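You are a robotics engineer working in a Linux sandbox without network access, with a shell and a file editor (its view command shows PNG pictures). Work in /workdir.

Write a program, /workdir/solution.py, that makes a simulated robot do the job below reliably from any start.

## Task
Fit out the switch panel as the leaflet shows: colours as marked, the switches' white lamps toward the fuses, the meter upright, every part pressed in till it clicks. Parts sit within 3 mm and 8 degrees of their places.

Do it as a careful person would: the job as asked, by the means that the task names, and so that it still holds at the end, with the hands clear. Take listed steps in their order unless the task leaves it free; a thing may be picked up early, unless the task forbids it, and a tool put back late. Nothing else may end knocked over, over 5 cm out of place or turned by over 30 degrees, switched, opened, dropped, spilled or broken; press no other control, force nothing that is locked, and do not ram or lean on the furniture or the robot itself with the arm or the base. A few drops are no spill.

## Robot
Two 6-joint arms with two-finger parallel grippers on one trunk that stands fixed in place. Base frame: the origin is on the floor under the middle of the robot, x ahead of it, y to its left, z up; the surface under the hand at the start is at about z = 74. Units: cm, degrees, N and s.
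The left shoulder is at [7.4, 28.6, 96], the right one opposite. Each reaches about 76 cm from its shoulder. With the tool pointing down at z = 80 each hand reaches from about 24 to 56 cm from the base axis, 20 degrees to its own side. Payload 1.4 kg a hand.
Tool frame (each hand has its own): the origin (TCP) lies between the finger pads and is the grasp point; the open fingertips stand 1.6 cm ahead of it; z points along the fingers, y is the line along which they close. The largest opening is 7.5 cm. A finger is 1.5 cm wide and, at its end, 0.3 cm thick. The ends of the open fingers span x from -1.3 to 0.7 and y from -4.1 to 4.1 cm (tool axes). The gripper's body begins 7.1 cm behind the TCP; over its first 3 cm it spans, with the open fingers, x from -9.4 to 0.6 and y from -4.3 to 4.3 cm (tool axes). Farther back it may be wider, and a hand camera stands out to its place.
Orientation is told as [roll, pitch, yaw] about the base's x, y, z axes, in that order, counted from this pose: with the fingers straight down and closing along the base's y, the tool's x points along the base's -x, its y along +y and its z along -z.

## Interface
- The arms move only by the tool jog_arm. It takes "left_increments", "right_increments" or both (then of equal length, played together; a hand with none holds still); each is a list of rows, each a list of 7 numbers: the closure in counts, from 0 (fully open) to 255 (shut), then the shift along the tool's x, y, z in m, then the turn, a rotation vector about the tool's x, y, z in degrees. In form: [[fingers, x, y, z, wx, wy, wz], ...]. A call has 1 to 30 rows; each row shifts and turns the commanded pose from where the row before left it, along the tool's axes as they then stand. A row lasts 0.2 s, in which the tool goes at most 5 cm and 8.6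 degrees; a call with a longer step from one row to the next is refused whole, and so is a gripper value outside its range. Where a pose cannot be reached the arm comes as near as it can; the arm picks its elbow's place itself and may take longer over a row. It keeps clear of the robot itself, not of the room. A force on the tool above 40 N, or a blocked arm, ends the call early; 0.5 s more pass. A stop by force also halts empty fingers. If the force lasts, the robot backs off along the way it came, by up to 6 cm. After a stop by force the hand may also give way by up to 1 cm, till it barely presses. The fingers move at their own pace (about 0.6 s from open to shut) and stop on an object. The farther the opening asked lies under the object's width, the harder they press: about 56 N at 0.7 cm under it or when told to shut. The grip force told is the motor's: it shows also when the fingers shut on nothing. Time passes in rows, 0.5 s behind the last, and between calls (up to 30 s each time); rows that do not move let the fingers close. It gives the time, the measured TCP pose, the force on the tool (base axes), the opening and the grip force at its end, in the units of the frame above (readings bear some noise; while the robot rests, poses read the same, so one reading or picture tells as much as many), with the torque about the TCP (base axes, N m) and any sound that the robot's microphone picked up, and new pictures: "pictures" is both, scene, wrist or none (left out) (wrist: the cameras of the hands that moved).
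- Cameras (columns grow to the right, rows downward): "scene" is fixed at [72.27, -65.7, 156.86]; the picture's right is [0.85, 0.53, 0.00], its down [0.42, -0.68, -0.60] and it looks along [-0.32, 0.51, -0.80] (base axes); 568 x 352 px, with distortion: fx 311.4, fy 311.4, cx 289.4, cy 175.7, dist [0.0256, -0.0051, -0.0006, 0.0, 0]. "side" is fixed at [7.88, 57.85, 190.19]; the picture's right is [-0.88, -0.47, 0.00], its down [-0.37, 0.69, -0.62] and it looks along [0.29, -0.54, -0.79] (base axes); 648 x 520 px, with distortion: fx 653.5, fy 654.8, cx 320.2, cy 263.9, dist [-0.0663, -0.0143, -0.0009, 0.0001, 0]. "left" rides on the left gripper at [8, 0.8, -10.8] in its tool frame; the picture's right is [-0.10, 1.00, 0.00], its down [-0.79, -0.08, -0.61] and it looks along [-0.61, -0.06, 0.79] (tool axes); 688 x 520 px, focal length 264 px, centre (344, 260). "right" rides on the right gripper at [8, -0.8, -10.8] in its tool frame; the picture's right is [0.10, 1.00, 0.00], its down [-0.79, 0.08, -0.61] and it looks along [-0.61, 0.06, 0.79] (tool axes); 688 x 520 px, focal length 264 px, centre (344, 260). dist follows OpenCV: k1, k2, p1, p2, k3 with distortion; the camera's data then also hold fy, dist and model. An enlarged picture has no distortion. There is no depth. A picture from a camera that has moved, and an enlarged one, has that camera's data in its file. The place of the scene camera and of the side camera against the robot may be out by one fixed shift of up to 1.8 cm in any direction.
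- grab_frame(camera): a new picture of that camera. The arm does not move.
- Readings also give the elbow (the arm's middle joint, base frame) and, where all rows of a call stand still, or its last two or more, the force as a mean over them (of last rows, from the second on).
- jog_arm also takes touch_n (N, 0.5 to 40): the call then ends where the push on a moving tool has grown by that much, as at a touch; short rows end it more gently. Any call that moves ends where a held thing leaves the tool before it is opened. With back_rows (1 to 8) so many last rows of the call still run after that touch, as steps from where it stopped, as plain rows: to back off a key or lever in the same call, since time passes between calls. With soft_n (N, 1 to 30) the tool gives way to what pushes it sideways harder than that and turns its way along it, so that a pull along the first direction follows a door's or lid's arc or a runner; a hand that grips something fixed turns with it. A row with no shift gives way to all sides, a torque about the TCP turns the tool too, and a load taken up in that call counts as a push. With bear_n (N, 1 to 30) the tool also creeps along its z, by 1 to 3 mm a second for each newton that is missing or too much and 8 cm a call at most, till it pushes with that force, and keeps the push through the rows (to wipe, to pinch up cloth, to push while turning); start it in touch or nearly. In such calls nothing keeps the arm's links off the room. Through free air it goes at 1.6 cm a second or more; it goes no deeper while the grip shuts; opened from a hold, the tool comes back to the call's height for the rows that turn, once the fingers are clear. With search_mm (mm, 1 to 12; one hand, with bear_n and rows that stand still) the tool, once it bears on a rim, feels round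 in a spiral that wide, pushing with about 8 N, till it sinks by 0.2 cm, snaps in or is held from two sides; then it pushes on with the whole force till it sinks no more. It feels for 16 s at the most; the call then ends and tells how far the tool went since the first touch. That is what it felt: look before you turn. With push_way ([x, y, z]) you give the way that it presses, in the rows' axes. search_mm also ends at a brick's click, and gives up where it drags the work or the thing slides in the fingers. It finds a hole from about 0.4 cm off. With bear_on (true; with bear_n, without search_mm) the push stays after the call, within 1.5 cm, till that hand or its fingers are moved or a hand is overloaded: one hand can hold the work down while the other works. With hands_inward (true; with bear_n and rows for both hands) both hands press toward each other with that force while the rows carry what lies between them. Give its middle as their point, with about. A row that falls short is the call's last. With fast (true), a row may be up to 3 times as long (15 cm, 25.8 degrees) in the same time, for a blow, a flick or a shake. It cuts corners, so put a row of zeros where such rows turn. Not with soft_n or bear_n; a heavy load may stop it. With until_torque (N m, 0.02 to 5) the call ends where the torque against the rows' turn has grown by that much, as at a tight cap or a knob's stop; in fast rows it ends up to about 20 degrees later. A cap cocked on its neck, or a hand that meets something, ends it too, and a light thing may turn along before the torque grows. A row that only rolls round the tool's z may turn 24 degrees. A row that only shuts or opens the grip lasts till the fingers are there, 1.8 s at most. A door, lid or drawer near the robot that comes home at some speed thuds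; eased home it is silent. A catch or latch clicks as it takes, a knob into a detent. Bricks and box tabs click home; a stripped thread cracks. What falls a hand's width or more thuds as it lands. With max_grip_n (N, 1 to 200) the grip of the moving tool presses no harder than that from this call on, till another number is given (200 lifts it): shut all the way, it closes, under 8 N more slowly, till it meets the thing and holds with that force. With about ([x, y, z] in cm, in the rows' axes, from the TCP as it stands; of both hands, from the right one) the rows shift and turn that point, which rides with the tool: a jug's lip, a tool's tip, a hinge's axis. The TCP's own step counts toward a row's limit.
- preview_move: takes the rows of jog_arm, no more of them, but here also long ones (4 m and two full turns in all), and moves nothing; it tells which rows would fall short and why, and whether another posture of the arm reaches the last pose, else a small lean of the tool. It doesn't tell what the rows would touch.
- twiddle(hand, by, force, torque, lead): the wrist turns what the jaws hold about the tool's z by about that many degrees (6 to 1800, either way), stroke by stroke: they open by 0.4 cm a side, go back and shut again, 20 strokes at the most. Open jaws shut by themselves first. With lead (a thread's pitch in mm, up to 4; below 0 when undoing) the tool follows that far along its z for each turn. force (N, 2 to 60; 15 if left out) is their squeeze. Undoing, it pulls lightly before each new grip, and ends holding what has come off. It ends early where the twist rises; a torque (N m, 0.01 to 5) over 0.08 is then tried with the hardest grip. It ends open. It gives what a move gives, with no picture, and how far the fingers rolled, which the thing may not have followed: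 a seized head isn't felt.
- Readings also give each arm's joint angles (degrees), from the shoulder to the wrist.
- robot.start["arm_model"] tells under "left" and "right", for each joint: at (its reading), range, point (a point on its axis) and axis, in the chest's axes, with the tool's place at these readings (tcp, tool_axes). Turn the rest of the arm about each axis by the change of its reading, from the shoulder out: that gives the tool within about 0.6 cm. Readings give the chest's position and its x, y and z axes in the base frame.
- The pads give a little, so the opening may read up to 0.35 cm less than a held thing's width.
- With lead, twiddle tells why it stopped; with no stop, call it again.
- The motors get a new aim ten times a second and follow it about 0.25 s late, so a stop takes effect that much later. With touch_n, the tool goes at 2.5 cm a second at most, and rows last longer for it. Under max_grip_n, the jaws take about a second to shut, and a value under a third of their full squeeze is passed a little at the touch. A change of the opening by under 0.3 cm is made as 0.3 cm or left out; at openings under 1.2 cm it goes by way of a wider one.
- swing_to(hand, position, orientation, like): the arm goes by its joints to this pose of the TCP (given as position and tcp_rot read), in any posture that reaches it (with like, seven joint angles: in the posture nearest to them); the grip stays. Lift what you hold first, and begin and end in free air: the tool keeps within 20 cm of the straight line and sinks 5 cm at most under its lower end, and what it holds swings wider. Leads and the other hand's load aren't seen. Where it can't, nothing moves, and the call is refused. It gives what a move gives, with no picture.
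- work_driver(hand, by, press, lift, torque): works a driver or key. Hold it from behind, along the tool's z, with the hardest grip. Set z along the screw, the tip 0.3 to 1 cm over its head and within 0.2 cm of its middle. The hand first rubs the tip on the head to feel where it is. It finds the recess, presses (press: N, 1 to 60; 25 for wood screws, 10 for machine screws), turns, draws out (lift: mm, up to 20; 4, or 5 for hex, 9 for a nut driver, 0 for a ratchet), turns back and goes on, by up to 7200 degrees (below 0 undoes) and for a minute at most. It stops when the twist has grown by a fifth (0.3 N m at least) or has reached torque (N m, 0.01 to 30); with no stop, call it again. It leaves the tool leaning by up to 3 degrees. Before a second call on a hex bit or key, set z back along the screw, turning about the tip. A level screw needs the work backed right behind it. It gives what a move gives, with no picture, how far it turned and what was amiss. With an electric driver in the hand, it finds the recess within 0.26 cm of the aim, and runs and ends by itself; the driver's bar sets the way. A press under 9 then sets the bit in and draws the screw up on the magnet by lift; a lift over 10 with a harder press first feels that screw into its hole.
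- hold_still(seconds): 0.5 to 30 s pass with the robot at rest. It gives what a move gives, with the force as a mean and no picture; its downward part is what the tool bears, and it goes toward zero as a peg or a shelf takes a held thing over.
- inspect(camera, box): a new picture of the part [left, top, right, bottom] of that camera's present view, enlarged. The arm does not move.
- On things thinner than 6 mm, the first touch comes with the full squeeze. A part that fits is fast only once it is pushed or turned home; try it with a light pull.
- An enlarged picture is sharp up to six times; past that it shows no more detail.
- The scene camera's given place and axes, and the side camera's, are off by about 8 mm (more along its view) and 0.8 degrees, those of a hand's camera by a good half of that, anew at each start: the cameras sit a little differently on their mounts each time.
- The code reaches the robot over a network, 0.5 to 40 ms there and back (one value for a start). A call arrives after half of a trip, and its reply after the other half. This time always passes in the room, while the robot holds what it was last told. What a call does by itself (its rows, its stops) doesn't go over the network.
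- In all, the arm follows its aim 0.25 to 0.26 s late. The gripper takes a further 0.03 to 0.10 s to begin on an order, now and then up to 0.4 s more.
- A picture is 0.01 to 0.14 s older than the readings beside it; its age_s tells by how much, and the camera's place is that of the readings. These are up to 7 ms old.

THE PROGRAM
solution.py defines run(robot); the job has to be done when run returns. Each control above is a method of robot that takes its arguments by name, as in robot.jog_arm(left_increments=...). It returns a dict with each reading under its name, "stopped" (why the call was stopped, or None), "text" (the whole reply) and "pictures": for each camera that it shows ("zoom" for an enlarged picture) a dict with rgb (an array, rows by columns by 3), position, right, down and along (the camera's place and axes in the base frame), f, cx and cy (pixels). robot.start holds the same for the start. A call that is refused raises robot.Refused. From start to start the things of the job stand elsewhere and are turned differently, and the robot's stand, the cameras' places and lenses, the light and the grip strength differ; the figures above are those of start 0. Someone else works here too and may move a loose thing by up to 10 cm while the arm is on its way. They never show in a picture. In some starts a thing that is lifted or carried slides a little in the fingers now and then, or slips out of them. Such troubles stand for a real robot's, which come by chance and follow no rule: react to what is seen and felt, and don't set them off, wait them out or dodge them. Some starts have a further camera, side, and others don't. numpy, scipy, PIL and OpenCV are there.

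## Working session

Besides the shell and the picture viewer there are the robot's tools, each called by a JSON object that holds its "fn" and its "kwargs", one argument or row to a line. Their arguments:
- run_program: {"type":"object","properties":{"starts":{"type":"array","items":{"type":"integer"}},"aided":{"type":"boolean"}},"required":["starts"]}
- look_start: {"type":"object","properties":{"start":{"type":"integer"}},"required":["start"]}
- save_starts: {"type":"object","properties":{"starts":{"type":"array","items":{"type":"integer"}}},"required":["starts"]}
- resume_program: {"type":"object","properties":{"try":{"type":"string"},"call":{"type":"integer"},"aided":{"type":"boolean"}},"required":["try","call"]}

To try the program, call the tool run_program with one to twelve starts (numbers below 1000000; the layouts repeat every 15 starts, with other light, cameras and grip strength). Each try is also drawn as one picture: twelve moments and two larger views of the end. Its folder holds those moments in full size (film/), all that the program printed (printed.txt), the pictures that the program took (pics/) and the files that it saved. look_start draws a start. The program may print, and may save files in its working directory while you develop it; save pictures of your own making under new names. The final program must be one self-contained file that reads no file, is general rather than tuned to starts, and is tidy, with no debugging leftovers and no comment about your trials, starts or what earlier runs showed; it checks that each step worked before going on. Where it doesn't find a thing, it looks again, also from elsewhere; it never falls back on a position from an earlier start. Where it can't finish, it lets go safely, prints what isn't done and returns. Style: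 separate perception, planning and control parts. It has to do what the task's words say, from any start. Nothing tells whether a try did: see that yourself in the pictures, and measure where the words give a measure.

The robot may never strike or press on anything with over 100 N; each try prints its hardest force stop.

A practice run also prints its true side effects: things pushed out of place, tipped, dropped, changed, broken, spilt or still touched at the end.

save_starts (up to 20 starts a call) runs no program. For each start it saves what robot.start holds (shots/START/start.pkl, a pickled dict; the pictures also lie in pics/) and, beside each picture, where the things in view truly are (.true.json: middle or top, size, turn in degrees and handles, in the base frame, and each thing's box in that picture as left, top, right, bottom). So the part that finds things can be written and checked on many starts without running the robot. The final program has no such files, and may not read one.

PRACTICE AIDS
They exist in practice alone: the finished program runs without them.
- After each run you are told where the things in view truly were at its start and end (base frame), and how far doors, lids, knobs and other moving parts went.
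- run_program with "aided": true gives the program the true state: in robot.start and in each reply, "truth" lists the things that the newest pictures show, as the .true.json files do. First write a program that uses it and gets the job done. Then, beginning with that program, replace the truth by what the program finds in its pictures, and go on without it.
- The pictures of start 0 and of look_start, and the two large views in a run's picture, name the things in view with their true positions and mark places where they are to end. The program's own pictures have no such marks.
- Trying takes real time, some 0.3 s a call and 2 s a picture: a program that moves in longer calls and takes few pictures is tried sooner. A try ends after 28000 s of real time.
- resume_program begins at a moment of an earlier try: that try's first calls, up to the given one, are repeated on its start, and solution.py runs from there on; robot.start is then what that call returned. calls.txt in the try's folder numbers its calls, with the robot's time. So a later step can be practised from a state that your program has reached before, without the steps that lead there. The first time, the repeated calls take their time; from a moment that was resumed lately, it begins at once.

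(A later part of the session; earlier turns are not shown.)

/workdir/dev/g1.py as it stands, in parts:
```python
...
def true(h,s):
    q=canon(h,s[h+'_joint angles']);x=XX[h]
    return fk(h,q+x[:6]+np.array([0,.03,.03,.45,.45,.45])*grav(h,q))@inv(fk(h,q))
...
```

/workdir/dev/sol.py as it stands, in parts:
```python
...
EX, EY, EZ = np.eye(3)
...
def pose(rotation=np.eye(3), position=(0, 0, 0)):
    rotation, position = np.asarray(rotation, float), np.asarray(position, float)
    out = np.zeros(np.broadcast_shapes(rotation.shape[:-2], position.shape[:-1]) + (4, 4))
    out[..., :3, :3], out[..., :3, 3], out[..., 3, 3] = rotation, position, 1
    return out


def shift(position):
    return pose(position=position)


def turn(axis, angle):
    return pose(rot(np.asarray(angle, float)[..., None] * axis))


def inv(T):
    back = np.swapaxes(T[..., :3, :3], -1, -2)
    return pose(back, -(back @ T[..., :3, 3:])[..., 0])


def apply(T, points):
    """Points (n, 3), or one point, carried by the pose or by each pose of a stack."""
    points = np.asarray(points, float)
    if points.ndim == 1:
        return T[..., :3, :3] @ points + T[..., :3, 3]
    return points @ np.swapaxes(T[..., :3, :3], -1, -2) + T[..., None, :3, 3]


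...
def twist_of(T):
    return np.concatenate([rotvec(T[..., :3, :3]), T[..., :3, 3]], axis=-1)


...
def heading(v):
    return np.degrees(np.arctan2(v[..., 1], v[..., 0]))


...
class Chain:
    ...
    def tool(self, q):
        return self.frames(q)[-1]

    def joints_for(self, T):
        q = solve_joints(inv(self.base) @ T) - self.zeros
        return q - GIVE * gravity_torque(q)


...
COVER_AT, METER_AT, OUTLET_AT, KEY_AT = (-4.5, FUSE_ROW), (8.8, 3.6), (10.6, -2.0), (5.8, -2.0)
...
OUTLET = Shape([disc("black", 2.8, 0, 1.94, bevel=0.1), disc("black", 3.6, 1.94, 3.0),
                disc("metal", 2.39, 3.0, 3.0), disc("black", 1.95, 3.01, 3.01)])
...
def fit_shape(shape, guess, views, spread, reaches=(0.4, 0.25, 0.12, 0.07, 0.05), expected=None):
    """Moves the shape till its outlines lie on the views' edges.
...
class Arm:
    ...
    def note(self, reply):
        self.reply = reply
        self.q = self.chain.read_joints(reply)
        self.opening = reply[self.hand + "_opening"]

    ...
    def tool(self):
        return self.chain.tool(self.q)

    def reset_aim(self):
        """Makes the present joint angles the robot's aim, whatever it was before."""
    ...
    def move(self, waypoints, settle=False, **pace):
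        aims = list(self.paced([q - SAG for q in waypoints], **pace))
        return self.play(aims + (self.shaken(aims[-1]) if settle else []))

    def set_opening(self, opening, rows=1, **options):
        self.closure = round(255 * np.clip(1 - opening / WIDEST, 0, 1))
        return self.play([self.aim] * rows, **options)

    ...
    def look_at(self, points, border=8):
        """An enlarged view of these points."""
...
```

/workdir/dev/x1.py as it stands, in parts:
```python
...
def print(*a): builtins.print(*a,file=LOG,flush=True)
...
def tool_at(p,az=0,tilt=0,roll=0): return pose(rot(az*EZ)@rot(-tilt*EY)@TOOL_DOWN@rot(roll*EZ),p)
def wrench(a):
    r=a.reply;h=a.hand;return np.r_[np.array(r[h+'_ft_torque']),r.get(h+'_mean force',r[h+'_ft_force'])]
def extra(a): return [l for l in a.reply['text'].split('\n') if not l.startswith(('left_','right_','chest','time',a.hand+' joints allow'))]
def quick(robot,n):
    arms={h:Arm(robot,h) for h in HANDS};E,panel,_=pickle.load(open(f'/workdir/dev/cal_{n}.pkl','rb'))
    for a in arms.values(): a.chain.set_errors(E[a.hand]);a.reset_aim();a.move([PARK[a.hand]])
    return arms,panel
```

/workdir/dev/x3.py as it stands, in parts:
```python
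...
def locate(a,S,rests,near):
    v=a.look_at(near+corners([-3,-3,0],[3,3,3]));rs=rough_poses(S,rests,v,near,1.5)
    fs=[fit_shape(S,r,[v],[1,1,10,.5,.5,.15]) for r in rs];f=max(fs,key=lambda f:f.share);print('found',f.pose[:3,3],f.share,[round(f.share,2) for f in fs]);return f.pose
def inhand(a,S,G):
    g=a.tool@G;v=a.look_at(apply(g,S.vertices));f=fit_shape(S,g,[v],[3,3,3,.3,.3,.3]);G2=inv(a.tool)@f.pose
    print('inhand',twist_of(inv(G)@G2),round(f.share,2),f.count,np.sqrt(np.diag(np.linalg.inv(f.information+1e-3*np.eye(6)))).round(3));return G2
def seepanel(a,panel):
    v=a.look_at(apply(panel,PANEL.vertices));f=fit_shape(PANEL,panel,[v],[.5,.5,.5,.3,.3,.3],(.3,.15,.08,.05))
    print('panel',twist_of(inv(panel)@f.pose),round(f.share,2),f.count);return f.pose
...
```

```bash
cd /workdir && cat src/g1_routes.py src/h_control.py
```

```text
# =============================================================================================
# Planning: room, routes and viewpoints
# =============================================================================================

FAR = 6.0       # gaps wider than this are all alike


def box_planes(low, high):
    return np.c_[np.r_[np.eye(3), -np.eye(3)], np.r_[-np.asarray(high, float), low]]


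class Body:
    """A convex obstacle."""

    def __init__(self, T, planes, points):
        self.planes = moved_planes(T, planes)
        points = apply(T, points)
        self.low, self.high = points.min(axis=0), points.max(axis=0)

    @staticmethod
    def box(low, high, T=np.eye(4)):
        return Body(T, box_planes(low, high), corners(low, high))


def gap_to(bodies, balls, far=FAR):
    """For each set of balls in a stack, its least distance from the bodies."""
    flat = balls.reshape(-1, 4)
    gaps = np.full(len(flat), far)
    if not len(flat):
        return np.zeros(balls.shape[:-2])
    low, high = (flat[:, :3] - flat[:, 3:]).T - far, (flat[:, :3] + flat[:, 3:]).T + far
    lowest, highest = low.min(axis=1), high.max(axis=1)
    for body in bodies:
        if np.all(lowest < body.high) and np.all(highest > body.low):
            near = np.nonzero(low[2] < body.high[2])[0]
            for axis in (0, 1):
                near = near[(low[axis, near] < body.high[axis]) & (high[axis, near] > body.low[axis])]
            distance = (body.planes[:, :3] @ flat[near, :3].T + body.planes[:, 3:]).max(axis=0)
            gaps[near] = np.minimum(gaps[near], distance - flat[near, 3])
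    return gaps.reshape(balls.shape[:-1]).min(axis=-1)


def height_of(balls):
    """How far each set of balls stays above the table."""
    return (balls[..., 2] - balls[..., 3]).min(axis=-1) - TABLE


def stand_bodies(chain):
    """The robot's stand and the feet of its arms, with the room that the robot keeps to them."""
    x, y, z = chain.base[:3, 3]
    middle = y - SIDE[chain.hand] * 30
    return ([Body.box([x - 20, middle - 42, 0], [x + 11, middle + 42, z - 4.5]),
             Body.box([x - 20, middle - 6, 0], [x - 2, middle + 6, 200])]
            + [Body.box([x - 7, foot - 7, 0], [x + 8, foot + 7, z + 6]) for foot in (middle - 30, middle + 30)])


class Room:
    """What one arm has to keep clear of, with what it holds."""

    def __init__(self, chain, bodies, opening, load=None):
        self.chain, self.bodies = chain, bodies
        self.stand = stand_bodies(chain)
        self.hand = hand_balls(opening)
        if load is not None:
            self.hand = np.r_[self.hand, np.c_[load, np.zeros(len(load))]]

    def arm_gap(self, frames):
        """The gap of the arm's links to things, and of the hand to the robot itself."""
        arm, hand = link_balls(frames), carried(frames[-1], HAND_BALLS)
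        to_upper_arm = np.linalg.norm(hand[..., None, :3] - arm[..., None, :5, :3], axis=-1)
        to_upper_arm = (to_upper_arm - hand[..., 3:] - arm[..., None, :5, 3]).min(axis=(-1, -2))
        return np.min([gap_to(self.bodies, arm), height_of(arm), gap_to(self.stand, hand) + 1,
                       gap_to(self.stand, arm[..., -4:, :]) + 1, to_upper_arm + 1], axis=0)

    def gap(self, q):
        frames = self.chain.frames(q)
        hand = carried(frames[-1], self.hand)
        return np.min([self.arm_gap(frames), gap_to(self.bodies, hand), height_of(hand)], axis=0)

    def leg_is_free(self, start, end, wanted, ends):
        """Whether a straight leg keeps the wanted gap; near the route's ends a smaller one does."""
        path = np.linspace(start, end, int(np.abs(end - start).max() / 2) + 3)
        tips = self.chain.tool(path)[:, :3, 3]
        needed = np.min([np.full(len(path), wanted)]
                        + [gap - 0.15 + 0.3 * np.linalg.norm(tips - tip, axis=1) for tip, gap in ends],
                        axis=0)
        return np.all(self.gap(path) >= needed)

    def raised(self, q, height):
        """Joints for the tool lifted by so much; drawn in as well where that is out of reach."""
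        T = self.chain.tool(q)
        inward = unit((self.chain.base[:3, 3] - T[:3, 3]) * [1, 1, 0])
        for share in (0, 0.3, 0.7):
            lifted = self.chain.joints_for(shift(height * (EZ + share * inward)) @ T)
            if joint_margin(lifted) > 1:
                return lifted
        return np.clip(q - height * np.array([0, 1.0, 0.2, 0, 0, 0]), JOINT_LOW, JOINT_HIGH)

    def route(self, start, goal, wanted=3.0):
        """Waypoints from one set of joint angles to another, or None."""
        ends = [(self.chain.tool(q)[:3, 3], self.gap(q)) for q in (start, goal)]
        known = {}

        def free(waypoints):
            legs = list(zip([start] + waypoints, waypoints))
            for a, b in legs:
                key = a.tobytes() + b.tobytes()
                if key not in known:
                    known[key] = self.leg_is_free(a, b, wanted, ends)
                if not known[key]:
                    return False
            return True

        def ways(q):
            return [[]] + [[self.raised(q, h) for h in heights] for heights in ([4], [4, 9], [4, 16])]

        def drawn_in(q):
            return np.array([q[0], -5, 85, 65, 0, q[5]])

        options = sorted(itertools.product(ways(start), ways(goal)), key=lambda o: len(o[0] + o[1]))
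        for detour in ([], [drawn_in(goal)], [drawn_in(start)], [drawn_in(start), drawn_in(goal)]):
            for out, back in options:
                if free(out + detour + back[::-1] + [goal]):
                    return out + detour + back[::-1] + [goal]
        return self.route(start, goal, wanted / 2) if wanted > 1 else None


def gazes(chain, target, distances, elevations, azimuths, lifts=(18, 28)):
    """Joint angles at which the camera has the target in the clear part of its picture.

    Elevation and azimuth tell from where it is seen; lift is its angle above the picture's middle.
    """
    distance, elevation, azimuth, lift, spin = np.array(list(itertools.product(
        distances, elevations, azimuths, lifts, range(0, 360, 20))), float).T
    cameras = (shift(target) @ turn(EZ, azimuth) @ turn(EY, -90 - elevation) @ turn(EZ, spin)
               @ shift(-distance[:, None] * EZ) @ turn(EX, -lift))
    q = chain.joints_for(cameras @ inv(chain.mount))
    return q[joint_margin(q) > 6]


def share_in_sight(chain, q, points, blinds, opening, lens, size):
    """For each set of joint angles, the share of the points that the hand's camera would show."""
    own = View(np.zeros((*size[::-1], 3)), lens, chain.mount, WOOD, hand_blinds(np.eye(4), opening))
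    tools = chain.tool(q)
    local = apply(inv(tools), points)
    seen = own.shows(local.reshape(-1, 3), border=20, grown=0.4).reshape(local.shape[:2])
    if blinds:
        for row, eye in zip(seen, apply(tools, chain.mount[:3, 3])):
            for planes in blinds if row.any() else ():
                row &= ray_entry(planes, eye, points) > 1
    return seen.mean(axis=1)
# =============================================================================================
# Control
# =============================================================================================

FRICTION_LAG = np.array([0.35, 1.15, 0.45, 0.75, 0.55, 0.5])     # degrees a joint trails its aim
SAG = np.array([0, 0, 0.3, 0, 0, 0])                             # degrees it settles below its aim
SHAKE = 2 * FRICTION_LAG * [1, 1, -1, -1, 1, 1]


class Arm:
    """Drives one arm in joint space, and keeps track of what it has been told."""

    def __init__(self, robot, hand):
        self.robot, self.hand = robot, hand
        self.chain = Chain(robot.start, hand)
        self.wood = wood_colour(robot.start["pictures"][hand]["rgb"])
        self.closure = 0
        self.note(robot.start)
        self.aim = self.q

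    def note(self, reply):
        self.reply = reply
        self.q = self.chain.read_joints(reply)
        self.opening = reply[self.hand + "_opening"]

    @property
    def tool(self):
        return self.chain.tool(self.q)

    def reset_aim(self):
        """Makes the present joint angles the robot's aim, whatever it was before."""
        q = np.clip(self.q, JOINT_LOW, JOINT_HIGH)
        T = self.chain.nominal(q)
        angles = Rotation.from_matrix(T[:3, :3] @ TOOL_DOWN).as_euler("xyz", degrees=True)
        self.note(self.robot.swing_to(hand=self.hand, position=T[:3, 3].tolist(),
                                      orientation=angles.tolist()))
        self.aim = q

    def play(self, aims, **options):
        """Runs through joint aims, one a row. Tells whether the arm was let run to the end."""
        for first in range(0, len(aims), 30):
            chunk = np.array(aims[first:first + 30])
            poses = self.chain.nominal(np.r_[[self.aim], chunk])
            steps = twist_of(inv(poses[:-1]) @ poses[1:])
            rows = [[int(self.closure), *(step[3:] / 100).tolist(), *step[:3].tolist()]
                    for step in steps]
            self.note(self.robot.jog_arm(**{self.hand + "_increments": rows}, **options))
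            self.aim = chunk[-1]
            if self.reply["stopped"] or "out of reach" in self.reply["text"]:
                return False
        return True

    def paced(self, waypoints, step=4.0, swing=8.0):
        """Aims along straight legs in joint space, at most so many cm and degrees apart."""
        legs = zip([self.aim] + list(waypoints), waypoints)
        path = np.concatenate([[self.aim]] + [np.linspace(a, b, 61)[1:] for a, b in legs])
        poses = self.chain.nominal(path)
        moves = twist_of(inv(poses[:-1]) @ poses[1:])
        effort = np.r_[0, np.cumsum(np.maximum(np.linalg.norm(moves[:, :3], axis=1) / swing,
                                               np.linalg.norm(moves[:, 3:], axis=1) / step) + 1e-9)]
        count = int(effort[-1]) + 2
        weights = np.minimum(np.minimum(np.arange(count), np.arange(count)[::-1]) + 1, 2)
        marks = np.cumsum(weights) / weights.sum() * effort[-1]
        return np.stack([np.interp(marks, effort, joint) for joint in path.T], axis=1)

    def shaken(self, q, rows=12):
        """A dying shake about an aim, which frees the joints of their friction."""
        return [q + (-1) ** i * (1 - i / rows) * SHAKE for i in range(rows + 1)]

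    def move(self, waypoints, settle=False, **pace):
        aims = list(self.paced([q - SAG for q in waypoints], **pace))
        return self.play(aims + (self.shaken(aims[-1]) if settle else []))

    def set_opening(self, opening, rows=1, **options):
        self.closure = round(255 * np.clip(1 - opening / WIDEST, 0, 1))
        return self.play([self.aim] * rows, **options)

    def view(self, picture):
        lens = np.array([[picture["f"], 0, picture["cx"] - 0.5], [0, picture["f"], picture["cy"] - 0.5],
                         [0, 0, 1]])
        tool = self.tool
        return View(np.asarray(picture["rgb"]), lens, tool @ self.chain.mount, self.wood,
                    hand_blinds(tool, self.opening))

    def look(self):
        return self.view(self.robot.grab_frame(camera=self.hand)["pictures"][self.hand])

    def look_at(self, points, border=8):
        """An enlarged view of these points."""
        whole = self.view(self.robot.start["pictures"][self.hand])
        pixels = np.clip(whole.project(points), 0, whole.size)
        middle = (pixels.min(axis=0) + pixels.max(axis=0)) / 2
        zoom = np.clip(np.min(whole.size / (np.ptp(pixels, axis=0) + 2 * border)), 1.05, 6)
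        half = whole.size / zoom / 2
        middle = np.clip(middle, half, whole.size - half)
        box = np.r_[np.ceil(middle - half), np.floor(middle + half)].astype(int).tolist()
        return self.view(self.robot.inspect(camera=self.hand, box=box)["pictures"]["zoom"])
```

```bash
cd /workdir && cat dev/x1.py dev/x3.py dev/dv.py build.py mont.py tab.py; cat runs/014_start0/log.txt | tail -80
```

```text
import pickle,time
np.set_printoptions(precision=2,suppress=True,linewidth=170)
import builtins
LOG=open('log.txt','w')
def print(*a): builtins.print(*a,file=LOG,flush=True)
PARK={h:np.array([SIDE[h]*35,-12,88,72,0,0.]) for h in HANDS}
def find_panel(view):
    xs,ys=np.arange(32,70,.5),np.arange(-45,45,.5)
    grid=np.stack(np.broadcast_arrays(xs[:,None],ys[None],TABLE+PANEL_HEIGHT),-1)
    dark=likeness('black',view.logs(view.sample(view.project(grid))))*view.shows(grid.reshape(-1,3),grown=.4).reshape(grid.shape[:2])
    sm=cv2.GaussianBlur(dark.astype(np.float32),(0,0),10);i=np.unravel_index(sm.argmax(),sm.shape)
    near=grid[i]*[1,1,0]+TABLE*EZ
    rs=rough_poses(PANEL,[shift(PANEL_HEIGHT*EZ)],view,near,7,count=3)
    fs=[fit_shape(PANEL,r,[view],[5,5,8,3,3,3],(1.5,1,.7,.4,.25,.15)) for r in rs]
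    print('panel',[(f.pose[:3,3],round(heading(f.pose[:3,0])),round(f.share,2)) for f in fs])
    return max(fs,key=lambda f:f.share)
def setup(robot,hands=HANDS):
    arms={h:Arm(robot,h) for h in HANDS}
    for a in arms.values(): a.reset_aim();a.move([PARK[a.hand]])
    S=[];panel=None
    zone=[Body.box([20,-70,0],[90,70,TABLE+6]),Body.box([66,-60,0],[95,60,TABLE+29])]
    for h in hands:
        a=arms[h];c=a.chain;room=Room(c,zone,7.5);v=a.view(robot.start['pictures'][h])
        if panel is None:
            q=gazes(c,np.array([50,0,76.]),[42],[70],[180-SIDE[h]*35],[25]);q=q[np.argmin(np.abs(q[:,5]))]
            a.move([q],settle=True);f=find_panel(a.look());panel=panel_pose(*f.pose[:2,3],heading(f.pose[:3,0]))
        pts=apply(panel,corners([-13.5,-6.8,0],[13.5,6.8,0])[::2]);pts=np.r_[pts,apply(panel,[[x,y,0] for x in(-8,0,8) for y in(-4,4)])]
        t=time.time()
        ch=gazes(c,panel[:3,3],[19,26,33],[42,60,78],range(0,360,30),[15,25]);n0=len(ch)
        ch=ch[share_in_sight(c,ch,pts,[],7.5,v.lens,v.size)>.85];n1=len(ch);ch=ch[room.gap(ch)>3];print(n0,n1,len(ch),time.time()-t)
        known=[]
        for k in range(10):
            q=most_telling(c,known,ch);ch=ch[np.abs(ch-q).max(1)>1];known.append(q)
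            r=room.route(a.aim,q);ok=a.move(r,settle=True)
            if not ok: print('STOP',a.reply['text'][:200]);a.reset_aim()
            if k==0: v=a.look();f=find_panel(v);g=f.pose
            else: g=panel
            v=a.look_at(apply(g,PANEL.vertices),20 if k<3 else 8)
            f=fit_shape(PANEL,g,[v],[4,4,4,3,3,3],(1.5,1,.7,.4,.25,.15,.08,.06))
            print(h,k,q.round(0),a.q-q,len(r),f.pose[:3,3]-panel[:3,3],rotvec(f.pose[:3,:3]@panel[:3,:3].T),round(f.share,2),f.count)
            for sd in(-1,1):
                tip=np.array([.6,sd*(a.opening/2+.185),1.58])
                if sum(t[1]*sd>0 for t,_ in c.fingertips)<1 and k>2:
                    vv=a.look_at(apply(a.tool,[tip]));ray=find_fingertip(vv,a.tool,tip)
                    if ray is not None: c.fingertips.append((tip,ray));print('tip',sd,np.cross(apply(inv(c.mount),tip),ray),np.cross(apply(inv(c.given_mount),tip),ray))
            if f.share>.6: S.append(Sighting(c,a.q,f));panel=calibrate(S,panel)
        print(h,c.errors,panel[:3,3],heading(panel[:3,0]))
        a.move(room.route(a.aim,PARK[h]))
    pickle.dump([(s.chain.hand,s.q,s.in_camera,s.whitening) for s in S],open('sight.pkl','wb'))
    pickle.dump(({h:a.chain.errors for h,a in arms.items()},panel,{h:a.chain.fingertips for h,a in arms.items()}),open('cal.pkl','wb'))
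    for s in S:
        seen=s.chain.tool(s.q)@s.chain.mount@s.in_camera;print(s.chain.hand,seen[:3,3]-panel[:3,3],rotvec(seen[:3,:3]@panel[:3,:3].T))
    return arms,panel

def tool_at(p,az=0,tilt=0,roll=0): return pose(rot(az*EZ)@rot(-tilt*EY)@TOOL_DOWN@rot(roll*EZ),p)
def wrench(a):
    r=a.reply;h=a.hand;return np.r_[np.array(r[h+'_ft_torque']),r.get(h+'_mean force',r[h+'_ft_force'])]
def extra(a): return [l for l in a.reply['text'].split('\n') if not l.startswith(('left_','right_','chest','time',a.hand+' joints allow'))]
def quick(robot,n):
    arms={h:Arm(robot,h) for h in HANDS};E,panel,_=pickle.load(open(f'/workdir/dev/cal_{n}.pkl','rb'))
    for a in arms.values(): a.chain.set_errors(E[a.hand]);a.reset_aim();a.move([PARK[a.hand]])
    return arms,panel
K0=np.radians([80,80,80,10,10,10.])
def push(a,T,point,f,rows=4,hold=2,**k):
    q=a.chain.joints_for(T);J=jacobian(a.chain.frames(q),point)[3:]/100
    dq=J.T@np.array(f,float)/K0
    return a.play(list(np.linspace(a.aim,q+dq-SAG,rows+1)[1:])+[q+dq-SAG]*hold,**k)
def locate(a,S,rests,near):
    v=a.look_at(near+corners([-3,-3,0],[3,3,3]));rs=rough_poses(S,rests,v,near,1.5)
    fs=[fit_shape(S,r,[v],[1,1,10,.5,.5,.15]) for r in rs];f=max(fs,key=lambda f:f.share);print('found',f.pose[:3,3],f.share,[round(f.share,2) for f in fs]);return f.pose
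def inhand(a,S,G):
    g=a.tool@G;v=a.look_at(apply(g,S.vertices));f=fit_shape(S,g,[v],[3,3,3,.3,.3,.3]);G2=inv(a.tool)@f.pose
    print('inhand',twist_of(inv(G)@G2),round(f.share,2),f.count,np.sqrt(np.diag(np.linalg.inv(f.information+1e-3*np.eye(6)))).round(3));return G2
def seepanel(a,panel):
    v=a.look_at(apply(panel,PANEL.vertices));f=fit_shape(PANEL,panel,[v],[.5,.5,.5,.3,.3,.3],(.3,.15,.08,.05))
    print('panel',twist_of(inv(panel)@f.pose),round(f.share,2),f.count);return f.pose
def run(robot):
    arms,panel=quick(robot,0);a=arms['right'];c=a.chain;S=OUTLET
    T=tool_at([46.8,-46.1,82],-20,15);a.move([c.joints_for(shift(8*EZ)@T),c.joints_for(T)],settle=True)
    P=locate(a,S,[np.eye(4)],np.array([46.8,-46.1,74]))
    T=tool_at(P[:3,3],-20,15);T=shift(P[:3,3]+2.2*EZ-apply(T,[0,0,1.5]))@T
    a.set_opening(5.5);a.move([c.joints_for(T)],settle=True,step=1);print('at',twist_of(inv(T)@a.tool))
    a.set_opening(0,rows=3);print('closed',a.opening,a.reply['right_finger_force'],twist_of(inv(T)@a.tool),extra(a))
    G=inv(a.tool)@pose(panel[:3,:3],P[:3,3]);a.move([c.joints_for(shift(8*EZ)@T)],settle=True,step=1.5);G=inhand(a,S,G)
    hole=panel@shift([*OUTLET_AT,0]);Tt=tool_at([0,0,0],10,15);G=G@turn(EZ,heading(inv(Tt@G)[:3,:3]@panel[:3,0]))
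    a.move([c.joints_for(shift(4*EZ)@hole@inv(G)),c.joints_for(shift(.4*EZ)@hole@inv(G))],settle=True,step=2)
    panel=seepanel(a,panel);G=inhand(a,S,G);hole=panel@shift([*OUTLET_AT,0])
    rel=lambda:twist_of(inv(hole)@a.tool@G)
    for off in([.3,0],[0,-.2],[-.15,0],[0,.1],[0,0]):
        H=hole@shift([*off,0]);a.move([c.joints_for(shift(.3*EZ)@H@inv(G))],settle=True);print('OFF',off,rel())
        for f in(2,4,7):
            push(a,H@inv(G),H[:3,3],[0,0,-f]);print(f,rel(),wrench(a)[3:],extra(a))
        if rel()[5]<-.3: break
        a.move([c.joints_for(shift(.6*EZ)@H@inv(G))])
    for f in(5,8,11,14,17,20,24,28):
        H=hole@shift([0,0,rel()[5]-.1]);push(a,H@inv(G),H[:3,3],[0,0,-f]);print(f,rel(),wrench(a)[3:],extra(a))
    push(a,H@inv(G),H[:3,3],[0,0,-1]);inhand(a,S,G);a.set_opening(5.5,rows=3);a.move([c.joints_for(shift(8*EZ)@a.tool)],settle=True)
    p2=seepanel(a,panel);g=p2@shift([*OUTLET_AT,-1.94]);v=a.look_at(apply(g,S.vertices));f=fit_shape(S,g,[v],[1,1,1,.03,.03,.5]);print('seated',twist_of(inv(g)@f.pose),f.share)
import sys; sys.path.insert(0,'/workdir/dev'); sys.path.insert(0,'/workdir')
from sol import *
import pickle,json,time
from mont import mont
np.set_printoptions(precision=2,suppress=True,linewidth=170)
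def lens(p): return np.array([[p['f'],0,p['cx']-.5],[0,p['f'],p['cy']-.5],[0,0,1]])
def draw(view,items,txt='',crop=True,reach=0.06):
    im=cv2.resize(view.rgb[:,:,::-1],None,fx=2,fy=2,interpolation=cv2.INTER_LINEAR);allp=[]
    for shape,T in items:
        pts,n,px,sc,f=find_edges(shape,T,view,reach)
        if not len(pts): continue
        u=view.project(apply(T,pts));allp.append(u)
        for a,b,g in zip(u,px,f):
            ok=g and np.linalg.norm(a-b)<1.5
            cv2.circle(im,tuple(np.round((a*2+.5)*8).astype(int)),14,(0,255,0) if ok else (255,0,255),-1,cv2.LINE_AA,3)
    if crop and allp:
        u=np.concatenate(allp)*2;c=(u.min(0)+u.max(0))/2;r=int(np.ptp(u,axis=0).max()*.6+20)
        M=np.array([[1,0,r-c[0]],[0,1,r-c[1]]]);im=cv2.warpAffine(im,M,(2*r,2*r));im=cv2.resize(im,(500,500),interpolation=cv2.INTER_AREA)
    cv2.putText(im,txt,(3,20),0,.65,(0,255,255),2)
    return im
def save(ims,cols=4,w=400,name='a'): cv2.imwrite(f'/workdir/v/{name}.png',mont(ims,cols,w))
import glob,sys
parts=[open(f).read().strip('\n') for f in sorted(glob.glob('/workdir/src/*.py'))]
text='\n\n\n'.join(parts)+'\n'
open('/workdir/dev/sol.py','w').write(text)
if len(sys.argv)>1:
    extra=''.join('\n\n'+open(f).read() for f in sys.argv[1:] if f!='final')
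    open('/workdir/solution.py','w').write(text+extra)
print(len(text.split('\n')),'lines')
import sys,cv2,numpy as np
def mont(ims,cols=2,w=None):
    if w: ims=[cv2.resize(i,(w,int(i.shape[0]*w/i.shape[1])),interpolation=cv2.INTER_AREA if w<i.shape[1] else cv2.INTER_CUBIC) for i in ims]
    H=max(i.shape[0] for i in ims); W=max(i.shape[1] for i in ims)
    rows=(len(ims)+cols-1)//cols
    o=np.zeros((rows*H,cols*W,3),np.uint8)
    for k,i in enumerate(ims):
        o[k//cols*H:k//cols*H+i.shape[0],k%cols*W:k%cols*W+i.shape[1]]=i
    return o
if __name__=='__main__':
    out=sys.argv[1]; cols=int(sys.argv[2]); w=int(sys.argv[3])
    ims=[]
    for f in sys.argv[4:]:
        i=cv2.imread(f)
        cv2.putText(i,f.split('/')[-1][:-4],(3,18),0,0.6,(0,255,255),2)
        ims.append(i)
    cv2.imwrite(out,mont(ims,cols,w or None))
import json,glob,pickle,sys
import numpy as np
T={}
for s in range(15):
    d={}
    for f in glob.glob(f'shots/{s}/pics/*.true.json'):
        for t in json.load(open(f))['things']:
            d[t['name']]=t
    T[s]=d
names=sorted({n for d in T.values() for n in d})
for n in names:
    print(n)
    for s in range(15):
        t=T[s].get(n)
        if t: print('  ',s,{k:v for k,v in t.items() if k not in('name','box')})
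for s in range(15):
    st=pickle.load(open(f'shots/{s}/start.pkl','rb'))
    print(s,st['left_position'],st['right_position'],st['chest position'],[(c,p['rgb'].shape,p['position'].round(0).tolist(),p['f']) for c,p in st['pictures'].items()])
found [ 46.29 -45.81  73.96] 0.9929078014184397 [np.float64(0.99), np.float64(0.99), np.float64(0.99), np.float64(0.99)]
at [-0.09 -0.05  0.04 -0.06  0.01 -0.04]
closed 3.47 56.1 [ 0.05  0.02 -0.07 -0.03  0.13 -0.06] []
inhand [-0.24 -0.26 -0.19 -0.13  0.    0.06] 0.97 129 [ 0.24  0.32 11.9   0.04  0.01  0.04]
panel [-0.   -0.02 -0.01  0.02 -0.   -0.05] 0.89 610
inhand [ 0.28  0.27  0.05 -0.01  0.    0.01] 0.76 128 [ 0.29  0.5  14.93  0.06  0.02  0.05]
OFF [0.3, 0] [-0.09 -0.05 -0.03  0.33  0.06  0.21]
2 [-0.2  -0.16  0.02  0.27 -0.07  0.13] [ 0.3  -0.09  0.71] []
4 [-0.48 -0.12 -0.16  0.4  -0.17 -0.03] [-0.32 -0.29  3.66] []
7 [-0.53 -0.15  0.01  0.29 -0.2  -0.07] [0.72 0.12 5.62] []
OFF [0, -0.2] [ 0.07 -0.02 -0.29 -0.04 -0.09  0.31]
2 [-0.23 -0.09 -0.28 -0.   -0.27  0.14] [1.49 0.35 0.97] []
4 [-0.5  -0.15 -0.27  0.01 -0.4  -0.02] [-0.83 -0.67  3.68] []
7 [-0.57 -0.16 -0.26  0.01 -0.43 -0.06] [-0.67 -0.19  6.21] []
OFF [-0.15, 0] [-0.35 -0.17 -0.3  -0.17 -0.12  0.21]
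2 [-0.5  -0.11 -0.3  -0.17 -0.16  0.08] [-1.61 -0.23  0.51] []
4 [-0.58 -0.23 -0.2  -0.21 -0.24 -0.04] [-0.81 -0.19  3.  ] []
7 [-0.64 -0.22 -0.27 -0.17 -0.26 -0.08] [-0.25 -0.15  6.08] []
OFF [0, 0.1] [-0.12  0.01 -0.18 -0.12  0.16  0.17]
2 [-0.4  -0.15 -0.17 -0.07 -0.05 -0.02] [1.89 0.44 1.11] []
4 [-0.54 -0.09 -0.17 -0.06 -0.09 -0.1 ] [-2.03 -0.44  1.13] []
7 [-0.36 -0.16 -0.12 -0.09 -0.04 -0.27] [ 0.57 -0.05  1.67] []
OFF [0, 0] [ 0.11 -0.13 -0.21 -0.09  0.28  0.41]
2 [-0.37 -0.14 -0.26  0.01 -0.08  0.09] [1.   0.91 0.94] []
4 [-0.58 -0.3  -0.12 -0.03 -0.24 -0.04] [ 0.15 -0.83  3.44] []
7 [-0.71 -0.33 -0.11 -0.03 -0.29 -0.1 ] [-2.15 -1.3   5.39] []
5 [-0.99 -0.38 -0.18  0.05 -0.43 -0.05] [-0.3  -0.37  4.2 ] []
8 [-1.03 -0.41 -0.11  0.01 -0.45 -0.11] [-0.29 -0.82  8.13] []
11 [-1.1  -0.39 -0.14  0.04 -0.49 -0.16] [ 2.02  0.01 11.64] []
14 [-1.28 -0.35 -0.14  0.03 -0.52 -0.23] [-1.87 -0.59 13.88] []
17 [-1.4  -0.37 -0.13  0.02 -0.55 -0.27] [-2.16 -0.91 16.33] []
20 [-1.43 -0.38 -0.19  0.   -0.6  -0.31] [ 0.07 -0.11 19.77] []
24 [-1.59 -0.41 -0.16  0.   -0.68 -0.42] [-0.4  -0.25 23.61] []
28 [-2.12 -0.54 -0.18  0.08 -0.94 -0.74] [ 0.43  0.23 26.74] []
inhand [-1.23 -0.27  0.53  0.02 -0.07  0.02] 0.91 128 [ 0.54  0.36 10.56  0.04  0.01  0.04]
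panel [ 0.02 -0.07 -0.03 -0.02  0.    0.02] 0.94 680
seated [-0.   -0.02  0.   -0.    0.    0.35] 0.03571428571428571
```

View /workdir/start0/pics/000_scene.png

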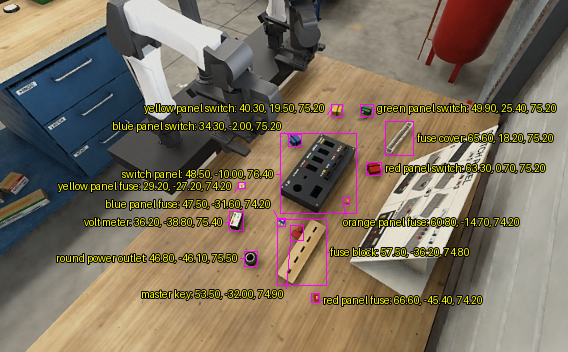

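```bash
cd /workdir && python3 - <<'E'
import json
d=json.load(open('shots/0/pics/000_scene.true.json')) if False else None
import glob
fs=glob.glob('shots/0/pics/*.true.json');print(fs)
d=json.load(open([f for f in fs if 'scene' in f][0]))
print({k:v for k,v in d.items() if k!='things'})
for t in d['things']: print(t)
E
ls start0/pics runs/014_start0 runs/014_start0/pics | head -60; ls v | head -80
```

```text
['shots/0/pics/000_side.true.json', 'shots/0/pics/000_scene.true.json', 'shots/0/pics/000_right.true.json', 'shots/0/pics/000_left.true.json']
{'time_s': 0.0}
{'name': 'yellow panel switch', 'centre': [40.3, 19.5, 75.2], 'size': [2.4, 4.2, 3.5], 'yaw': -166.0, 'tilt': 84, 'foot_top_z': [73.8, 76.5], 'box': [331, 104, 342, 116]}
{'name': 'orange panel fuse', 'centre': [60.8, -14.7, 74.2], 'size': [1.9, 0.5, 1.9], 'yaw': 112.0, 'tilt': 90, 'foot_top_z': [74.0, 74.5], 'box': [343, 197, 349, 204]}
{'name': 'blue panel switch', 'centre': [34.3, -2.0, 75.2], 'size': [2.4, 4.2, 3.5], 'yaw': 66.0, 'tilt': 84, 'foot_top_z': [73.8, 76.5], 'box': [288, 134, 301, 146]}
{'name': 'red panel fuse', 'centre': [66.6, -45.4, 74.2], 'size': [1.9, 0.5, 1.9], 'yaw': 127.0, 'tilt': 90, 'foot_top_z': [74.0, 74.5], 'box': [311, 293, 319, 302]}
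{'name': 'green panel switch', 'centre': [49.9, 25.4, 75.2], 'size': [2.4, 4.2, 3.5], 'yaw': 95.0, 'tilt': 84, 'foot_top_z': [73.8, 76.5], 'box': [360, 104, 373, 116]}
{'name': 'blue panel fuse', 'centre': [47.5, -31.6, 74.2], 'size': [1.9, 0.5, 1.9], 'yaw': 180.0, 'tilt': 90, 'foot_top_z': [74.0, 74.5], 'box': [277, 218, 285, 226]}
{'name': 'red panel switch', 'centre': [63.3, 0.7, 75.2], 'size': [2.4, 4.2, 3.5], 'yaw': -47.0, 'tilt': 84, 'foot_top_z': [73.8, 76.5], 'box': [366, 162, 381, 175]}
{'name': 'yellow panel fuse', 'centre': [29.2, -27.2, 74.2], 'size': [1.9, 0.5, 1.9], 'yaw': -131.0, 'tilt': 90, 'foot_top_z': [74.0, 74.5], 'box': [238, 182, 245, 188]}
{'name': 'volt meter', 'centre': [36.2, -38.8, 75.4], 'size': [5.0, 3.0, 2.8], 'yaw': 109.0, 'tilt': 0, 'foot_top_z': [74.0, 76.8], 'box': [229, 211, 243, 230]}
{'name': 'round power outlet', 'centre': [46.8, -46.1, 75.5], 'size': [3.6, 3.6, 3.0], 'yaw': -113.0, 'tilt': 0, 'foot_top_z': [74.0, 77.0], 'box': [244, 251, 257, 266]}
{'name': 'master key', 'centre': [53.5, -32.0, 74.9], 'size': [3.0, 2.0, 3.8], 'yaw': -1.0, 'tilt': 109, 'foot_top_z': [73.4, 76.5], 'box': [290, 225, 303, 240]}
{'name': 'fuse cover', 'centre': [65.6, 18.2, 75.2], 'size': [16.1, 2.1, 2.4], 'yaw': -97.0, 'tilt': 0, 'foot_top_z': [74.0, 76.4], 'box': [385, 121, 413, 155]}
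{'name': 'switch panel', 'centre': [48.5, -10.0, 76.4], 'size': [27.0, 13.6, 4.8], 'yaw': -90.0, 'tilt': 0, 'foot_top_z': [74.0, 78.7], 'box': [280, 133, 356, 213]}
{'name': 'fuse block', 'centre': [57.5, -36.2, 74.8], 'size': [19.0, 5.0, 1.7], 'yaw': -90.0, 'tilt': 0, 'foot_top_z': [74.0, 75.7], 'box': [277, 219, 326, 285]}
runs/014_start0:
calls.txt
film
film.png
log.txt
pics
printed.txt
solution.py

runs/014_start0/pics:
000_left.json
000_left.png
000_right.json
000_right.png
000_scene.json
000_scene.png
000_side.json
000_side.png
008_zoom.json
008_zoom.png
015_zoom.json
015_zoom.png
018_zoom.json
018_zoom.png
019_zoom.json
019_zoom.png
064_zoom.json
064_zoom.png
068_zoom.json
068_zoom.png
069_zoom.json
069_zoom.png

start0/pics:
000_left.json
000_left.png
000_right.json
000_right.png
000_scene.json
000_scene.png
000_side.json
000_side.png
a.png
all_right.png
all_scene.png
b.png
o1.txt
```

View /workdir/runs/014_start0/film.png

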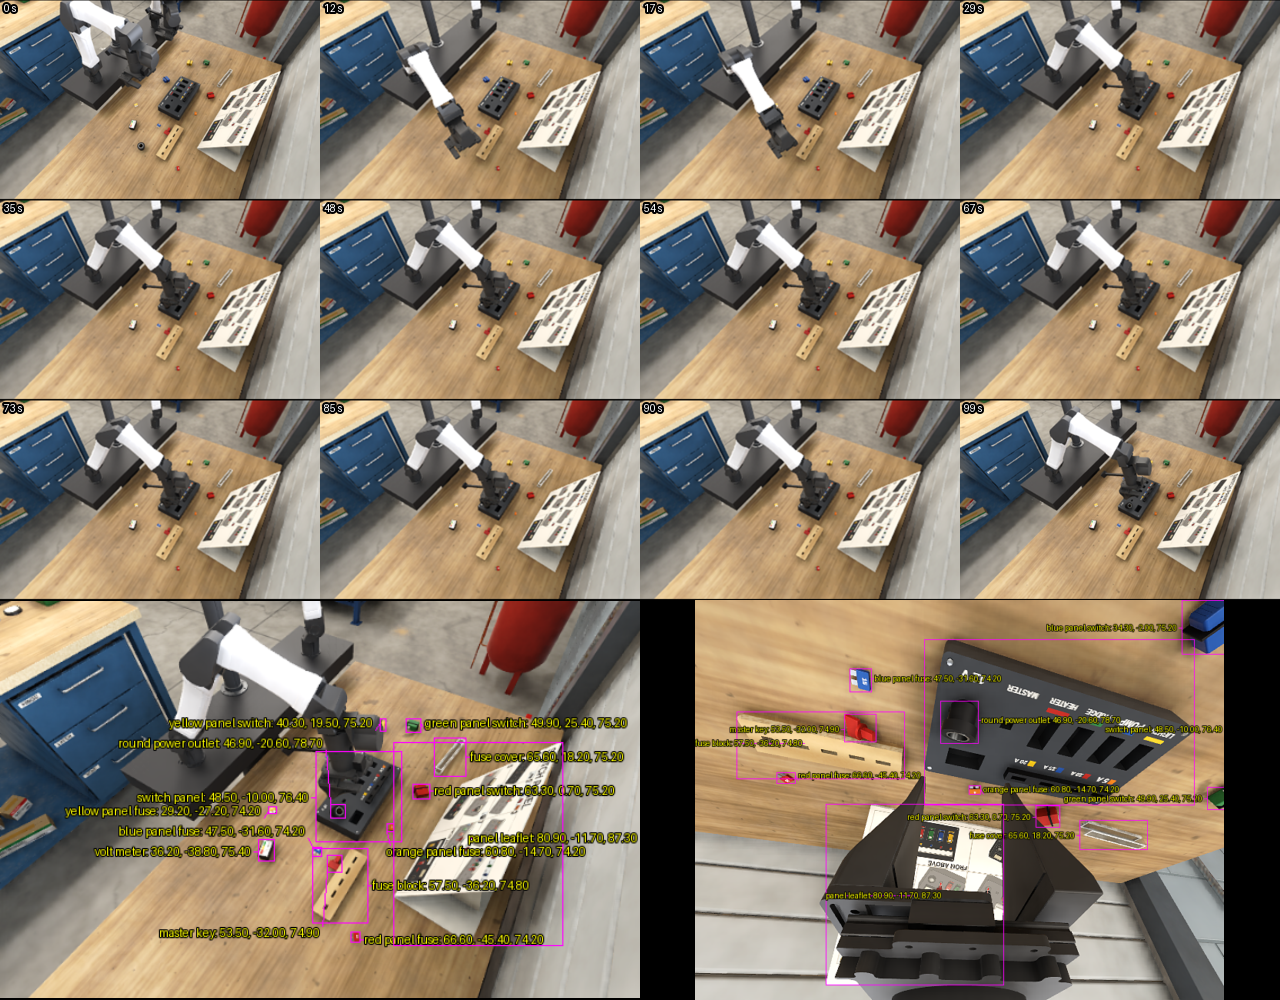

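```bash
cd /workdir && cat runs/014_start0/printed.txt | head -30; head -20 runs/014_start0/calls.txt; ls runs; ls runs/014_start0/film
```

```text
1 0.8 s swing_to
2 3.9 s jog_arm
3 4.6 s swing_to
4 6.5 s jog_arm
5 11.8 s jog_arm
6 11.8 s inspect
7 12.9 s jog_arm
8 17.2 s jog_arm
9 18.5 s jog_arm
10 23.0 s jog_arm
11 23.1 s inspect
12 29.4 s jog_arm
13 29.4 s inspect
14 29.5 s inspect
15 33.0 s jog_arm
16 34.8 s jog_arm
17 36.5 s jog_arm
18 38.2 s jog_arm
19 39.1 s jog_arm
20 42.6 s jog_arm
002_start1
003_start0
004_start0
005_start0
006_start0
006_start2
007_start0
008_start0
009_start0
010_start3
010_start7
011_start3
012_start0
012_start4
012_start9
013_start0
013_start4
014_start0
00_0s.png
01_12s.png
02_17s.png
03_29s.png
04_35s.png
05_48s.png
06_54s.png
07_67s.png
08_73s.png
09_85s.png
10_90s.png
11_99s.png
```

```bash
cd /workdir && python3 - <<'E'
s=open('dev/x3.py').read()
open('dev/x3h.py','w').write(s[:s.index('def run(robot)')]+'''
def raw(a,rows,**k):
    a.note(a.robot.jog_arm(**{a.hand+'_increments':[[int(a.closure),*map(float,r)] for r in rows]},**k))
def way(a,d): return (a.tool[:3,:3].T@np.array(d,float))
def lift(a,cm,n=4):
    raw(a,[[*(way(a,EZ)*cm/100/n),0,0,0]]*n)
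''')
E
cat > dev/x4.py <<'E'
def run(robot):
    arms,panel=quick(robot,0);a=arms['right'];c=a.chain;S=OUTLET
    T=tool_at([46.8,-46.1,82],-20,15);a.move([c.joints_for(shift(8*EZ)@T),c.joints_for(T)],settle=True)
    P=locate(a,S,[np.eye(4)],np.array([46.8,-46.1,74]))
    T=tool_at(P[:3,3],-20,15);T=shift(P[:3,3]+2.2*EZ-apply(T,[0,0,1.5]))@T
    a.set_opening(5.5);a.move([c.joints_for(T)],settle=True,step=1)
    a.set_opening(0,rows=3)
    G=inv(a.tool)@pose(panel[:3,:3],P[:3,3]);a.move([c.joints_for(shift(8*EZ)@T)],settle=True,step=1.5);G=inhand(a,S,G)
    hole=panel@shift([*OUTLET_AT,0]);Tt=tool_at([0,0,0],10,15);G=G@turn(EZ,heading(inv(Tt@G)[:3,:3]@panel[:3,0]))
    a.move([c.joints_for(shift(4*EZ)@hole@inv(G)),c.joints_for(shift(.4*EZ)@hole@inv(G))],settle=True,step=2)
    panel=seepanel(a,panel);G=inhand(a,S,G);hole=panel@shift([*OUTLET_AT,0])
    rel=lambda:twist_of(inv(hole)@a.tool@G)
    for off in([0,0],[.2,0],[0,-.2],[-.2,0],[0,.2],[.3,.3],[0,0]):
        H=hole@shift([*off,0]);a.move([c.joints_for(shift(.3*EZ)@H@inv(G))],settle=True);print('OFF',off,rel());t=a.reply['time']
        raw(a,[[0]*6]*3,bear_n=9,search_mm=5,push_way=way(a,-EZ).tolist())
        print(round(a.reply['time']-t,1),rel(),wrench(a)[3:],a.reply['stopped'],extra(a))
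        if off==[0,0] and t>80: break
        lift(a,4);print(' up',rel(),extra(a));a.reset_aim();G=inhand(a,S,G);panel=seepanel(a,panel);hole=panel@shift([*OUTLET_AT,0])
    for f in(12,16,20,25,30):
        raw(a,[[0]*6]*5,bear_n=f,push_way=way(a,-EZ).tolist());print(f,rel(),wrench(a)[3:],a.reply['stopped'],extra(a))
    inhand(a,S,G);a.closure=70;raw(a,[[0]*6]*3);lift(a,8);a.reset_aim()
    p2=seepanel(a,panel);g=p2@shift([*OUTLET_AT,-1.94]);v=a.look_at(apply(g,S.vertices));f=fit_shape(S,g,[v],[1,1,1,.03,.03,.5]);print('seated',twist_of(inv(g)@f.pose),f.share)
E
python3 build.py dev/x1.py dev/x3h.py dev/x4.py
```

```text
1070 lines
```

{"fn": "run_program", "kwargs": {
  "starts": [0]
}}

```text
start 0: the program ran to its end; ended at 204 s after 63 calls; force stops 1, the hardest at 40 N; side effects: none; picture: runs/015_start0/film.png
truly, at the start (base frame, cm): yellow panel switch middle [40.3, 19.5, 75.2], turned -166.0 degrees; orange panel fuse middle [60.8, -14.7, 74.2], turned 112.0 degrees; blue panel switch middle [34.3, -2.0, 75.2], turned 66.0 degrees; red panel fuse middle [66.6, -45.4, 74.2], turned 127.0 degrees; green panel switch middle [49.9, 25.4, 75.2], turned 95.0 degrees; blue panel fuse middle [47.5, -31.6, 74.2], turned 180.0 degrees; red panel switch middle [63.3, 0.7, 75.2], turned -47.0 degrees; yellow panel fuse middle [29.2, -27.2, 74.2], turned -131.0 degrees; volt meter middle [36.2, -38.8, 75.4], turned 109.0 degrees; round power outlet middle [46.8, -46.1, 75.5], turned -113.0 degrees; master key middle [53.5, -32.0, 74.9], turned -1.0 degrees; fuse cover middle [65.6, 18.2, 75.2], turned -97.0 degrees; switch panel middle [48.5, -10.0, 76.4], turned -90.0 degrees; fuse block middle [57.5, -36.2, 74.8], turned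 -90.0 degrees
truly, at the end (base frame, cm): yellow panel switch middle [40.3, 19.5, 75.2], turned -166.0 degrees; orange panel fuse middle [60.8, -14.7, 74.2], turned 112.0 degrees; blue panel switch middle [34.3, -2.0, 75.2], turned 66.0 degrees; red panel fuse middle [66.6, -45.4, 74.2], turned 127.0 degrees; green panel switch middle [49.9, 25.4, 75.2], turned 95.0 degrees; blue panel fuse middle [47.5, -31.6, 74.2], turned 180.0 degrees; red panel switch middle [63.3, 0.7, 75.2], turned -47.0 degrees; yellow panel fuse middle [29.2, -27.2, 74.2], turned -131.0 degrees; volt meter middle [36.2, -38.8, 75.4], turned 109.0 degrees; round power outlet middle [46.0, -20.6, 78.7], turned -78.0 degrees; master key middle [53.5, -32.0, 74.9], turned -1.0 degrees; fuse cover middle [65.6, 18.2, 75.2], turned -97.0 degrees; switch panel middle [48.5, -10.0, 76.4], turned -90.0 degrees; fuse block middle [57.5, -36.2, 74.8], turned -90.0 degrees; panel leaflet middle [80.9, -11.7, 87.3], turned -93.0 degrees
```

```bash
cd /workdir && cat $(ls -d runs/* | tail -1)/log.txt
```

```text
found [ 46.27 -45.85  73.97] 0.9857142857142858 [np.float64(0.99), np.float64(0.99), np.float64(0.99), np.float64(0.99)]
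inhand [-0.13 -0.27 -0.37 -0.05  0.02  0.04] 0.97 131 [0.24 0.32 8.06 0.04 0.01 0.04]
panel [ 0.05 -0.06 -0.09  0.04  0.03 -0.03] 0.89 619
inhand [ 0.43  0.18  0.17 -0.    0.    0.02] 0.77 128 [ 0.3   0.45 14.79  0.05  0.02  0.04]
OFF [0, 0] [-0.31 -0.21  0.07  0.03 -0.04  0.21]
18.1 [ 5.99  0.52 -0.43 -0.35  0.69 -0.17] [-1.48 -0.21  9.51] None ['the right tool went since the first touch: [-0.08, 0.06, -0.04]']
 up [-0.09 -1.01 -0.25 -0.12 -1.81  0.63] []
inhand [ 0.79  0.11  0.2  -0.    0.03  0.01] 0.91 128 [ 0.28  0.43 13.34  0.04  0.01  0.04]
panel [ 0.    0.01  0.05 -0.1  -0.05 -0.01] 0.88 614
OFF [0.2, 0] [ 0.01 -0.17 -0.09  0.2  -0.03  0.33]
18.1 [ 5.95  0.18 -0.2  -0.16  0.62 -0.15] [-1.37 -0.1   9.4 ] None ['the right tool went since the first touch: [-0.07, 0.08, -0.05]']
 up [-0.12 -0.87 -0.08  0.05 -1.92  0.55] []
inhand [ 1.42  0.19  0.23 -0.01  0.07  0.01] 0.91 126 [ 0.39  0.43 15.    0.04  0.01  0.04]
panel [ 0.01 -0.03 -0.01  0.01 -0.03 -0.  ] 0.88 611
OFF [0, -0.2] [-0.27 -0.15  0.12 -0.07 -0.2   0.22]
18.1 [ 7.67  1.42 -0.45 -0.57  0.45 -0.11] [-0.51 -0.59  9.52] None ['the right tool went since the first touch: [-0.04, 0.03, 0.0]']
 up [-0.58 -1.06 -0.07  0.09 -3.37  0.26] []
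inhand [-0.14  0.17  0.4  -0.01  0.01  0.01] 0.87 126 [ 0.43  0.53 18.22  0.05  0.01  0.05]
panel [ 0.    0.06 -0.03 -0.03 -0.    0.04] 0.89 592
OFF [-0.2, 0] [-0.17 -0.06  0.   -0.13  0.06  0.2 ]
17.9 [ 6.49  0.87 -0.39 -0.55  0.64 -0.15] [-1.02 -0.35  9.46] None ['the right tool went since the first touch: [-0.1, 0.02, 0.01]']
 up [-0.31 -0.82 -0.07 -0.3  -2.31  0.6 ] []
inhand [-0.5   0.04 -0.24 -0.   -0.02  0.02] 0.9 127 [ 0.28  0.37 12.28  0.04  0.01  0.04]
panel [-0.   -0.02 -0.13  0.11  0.04 -0.05] 0.91 605
OFF [0, 0.2] [-0.27 -0.2   0.04 -0.03  0.2   0.21]
18.1 [ 4.37  0.03 -0.19 -0.31  0.8  -0.16] [-1.64 -0.37  9.38] None ['the right tool went since the first touch: [-0.07, 0.04, -0.02]']
 up [-0.16 -1.    0.04 -0.15 -1.06  0.67] []
inhand [ 0.12  0.02  0.06  0.   -0.02  0.04] 0.87 126 [ 0.32  0.44 12.01  0.04  0.01  0.04]
panel [-0.04 -0.02  0.1  -0.09 -0.06 -0.03] 0.88 609
OFF [0.3, 0.3] [ 0.02 -0.06 -0.16  0.3   0.35  0.23]
18.1 [ 4.01 -0.33 -0.2  -0.03  0.86 -0.11] [-1.84 -0.32  9.44] None ['the right tool went since the first touch: [-0.05, 0.05, -0.02]']
 up [-0.07 -0.83 -0.08 -0.25 -0.77  0.81] []
inhand [ 0.09  0.17 -0.04 -0.01 -0.    0.01] 0.83 127 [ 0.35  0.38 10.05  0.04  0.01  0.04]
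panel [ 0.01 -0.01  0.03 -0.01 -0.02  0.03] 0.88 614
OFF [0, 0] [-0.3  -0.14  0.19  0.   -0.16  0.23]
18.1 [ 4.41 -0.44 -0.28 -0.38  0.43 -0.14] [-1.83 -0.75  9.5 ] None ['the right tool went since the first touch: [-0.01, 0.04, -0.02]']
12 [ 4.44 -0.52 -0.28 -0.37  0.44 -0.18] [-2.43 -3.49 11.46] None []
16 [ 4.47 -0.52 -0.29 -0.36  0.47 -0.22] [-3.46 -3.93 15.06] None []
20 [ 4.5  -0.51 -0.3  -0.37  0.48 -0.26] [-3.85 -3.95 18.9 ] None []
25 [ 4.48 -0.61 -0.36 -0.36  0.45 -0.33] [-5.08 -4.27 23.12] None []
30 [ 4.45 -0.62 -0.37 -0.36  0.45 -0.4 ] [-5.8  -4.79 27.49] None []
inhand [ 0.1   0.2  -0.16 -0.01  0.01  0.  ] 0.75 126 [ 1.28  0.46 13.    0.07  0.02  0.05]
panel [-0.01  0.01  0.01  0.02  0.02 -0.  ] 0.93 650
seated [ 0.12 -0.56 -0.04 -0.01 -0.   -0.24] 0.05
```

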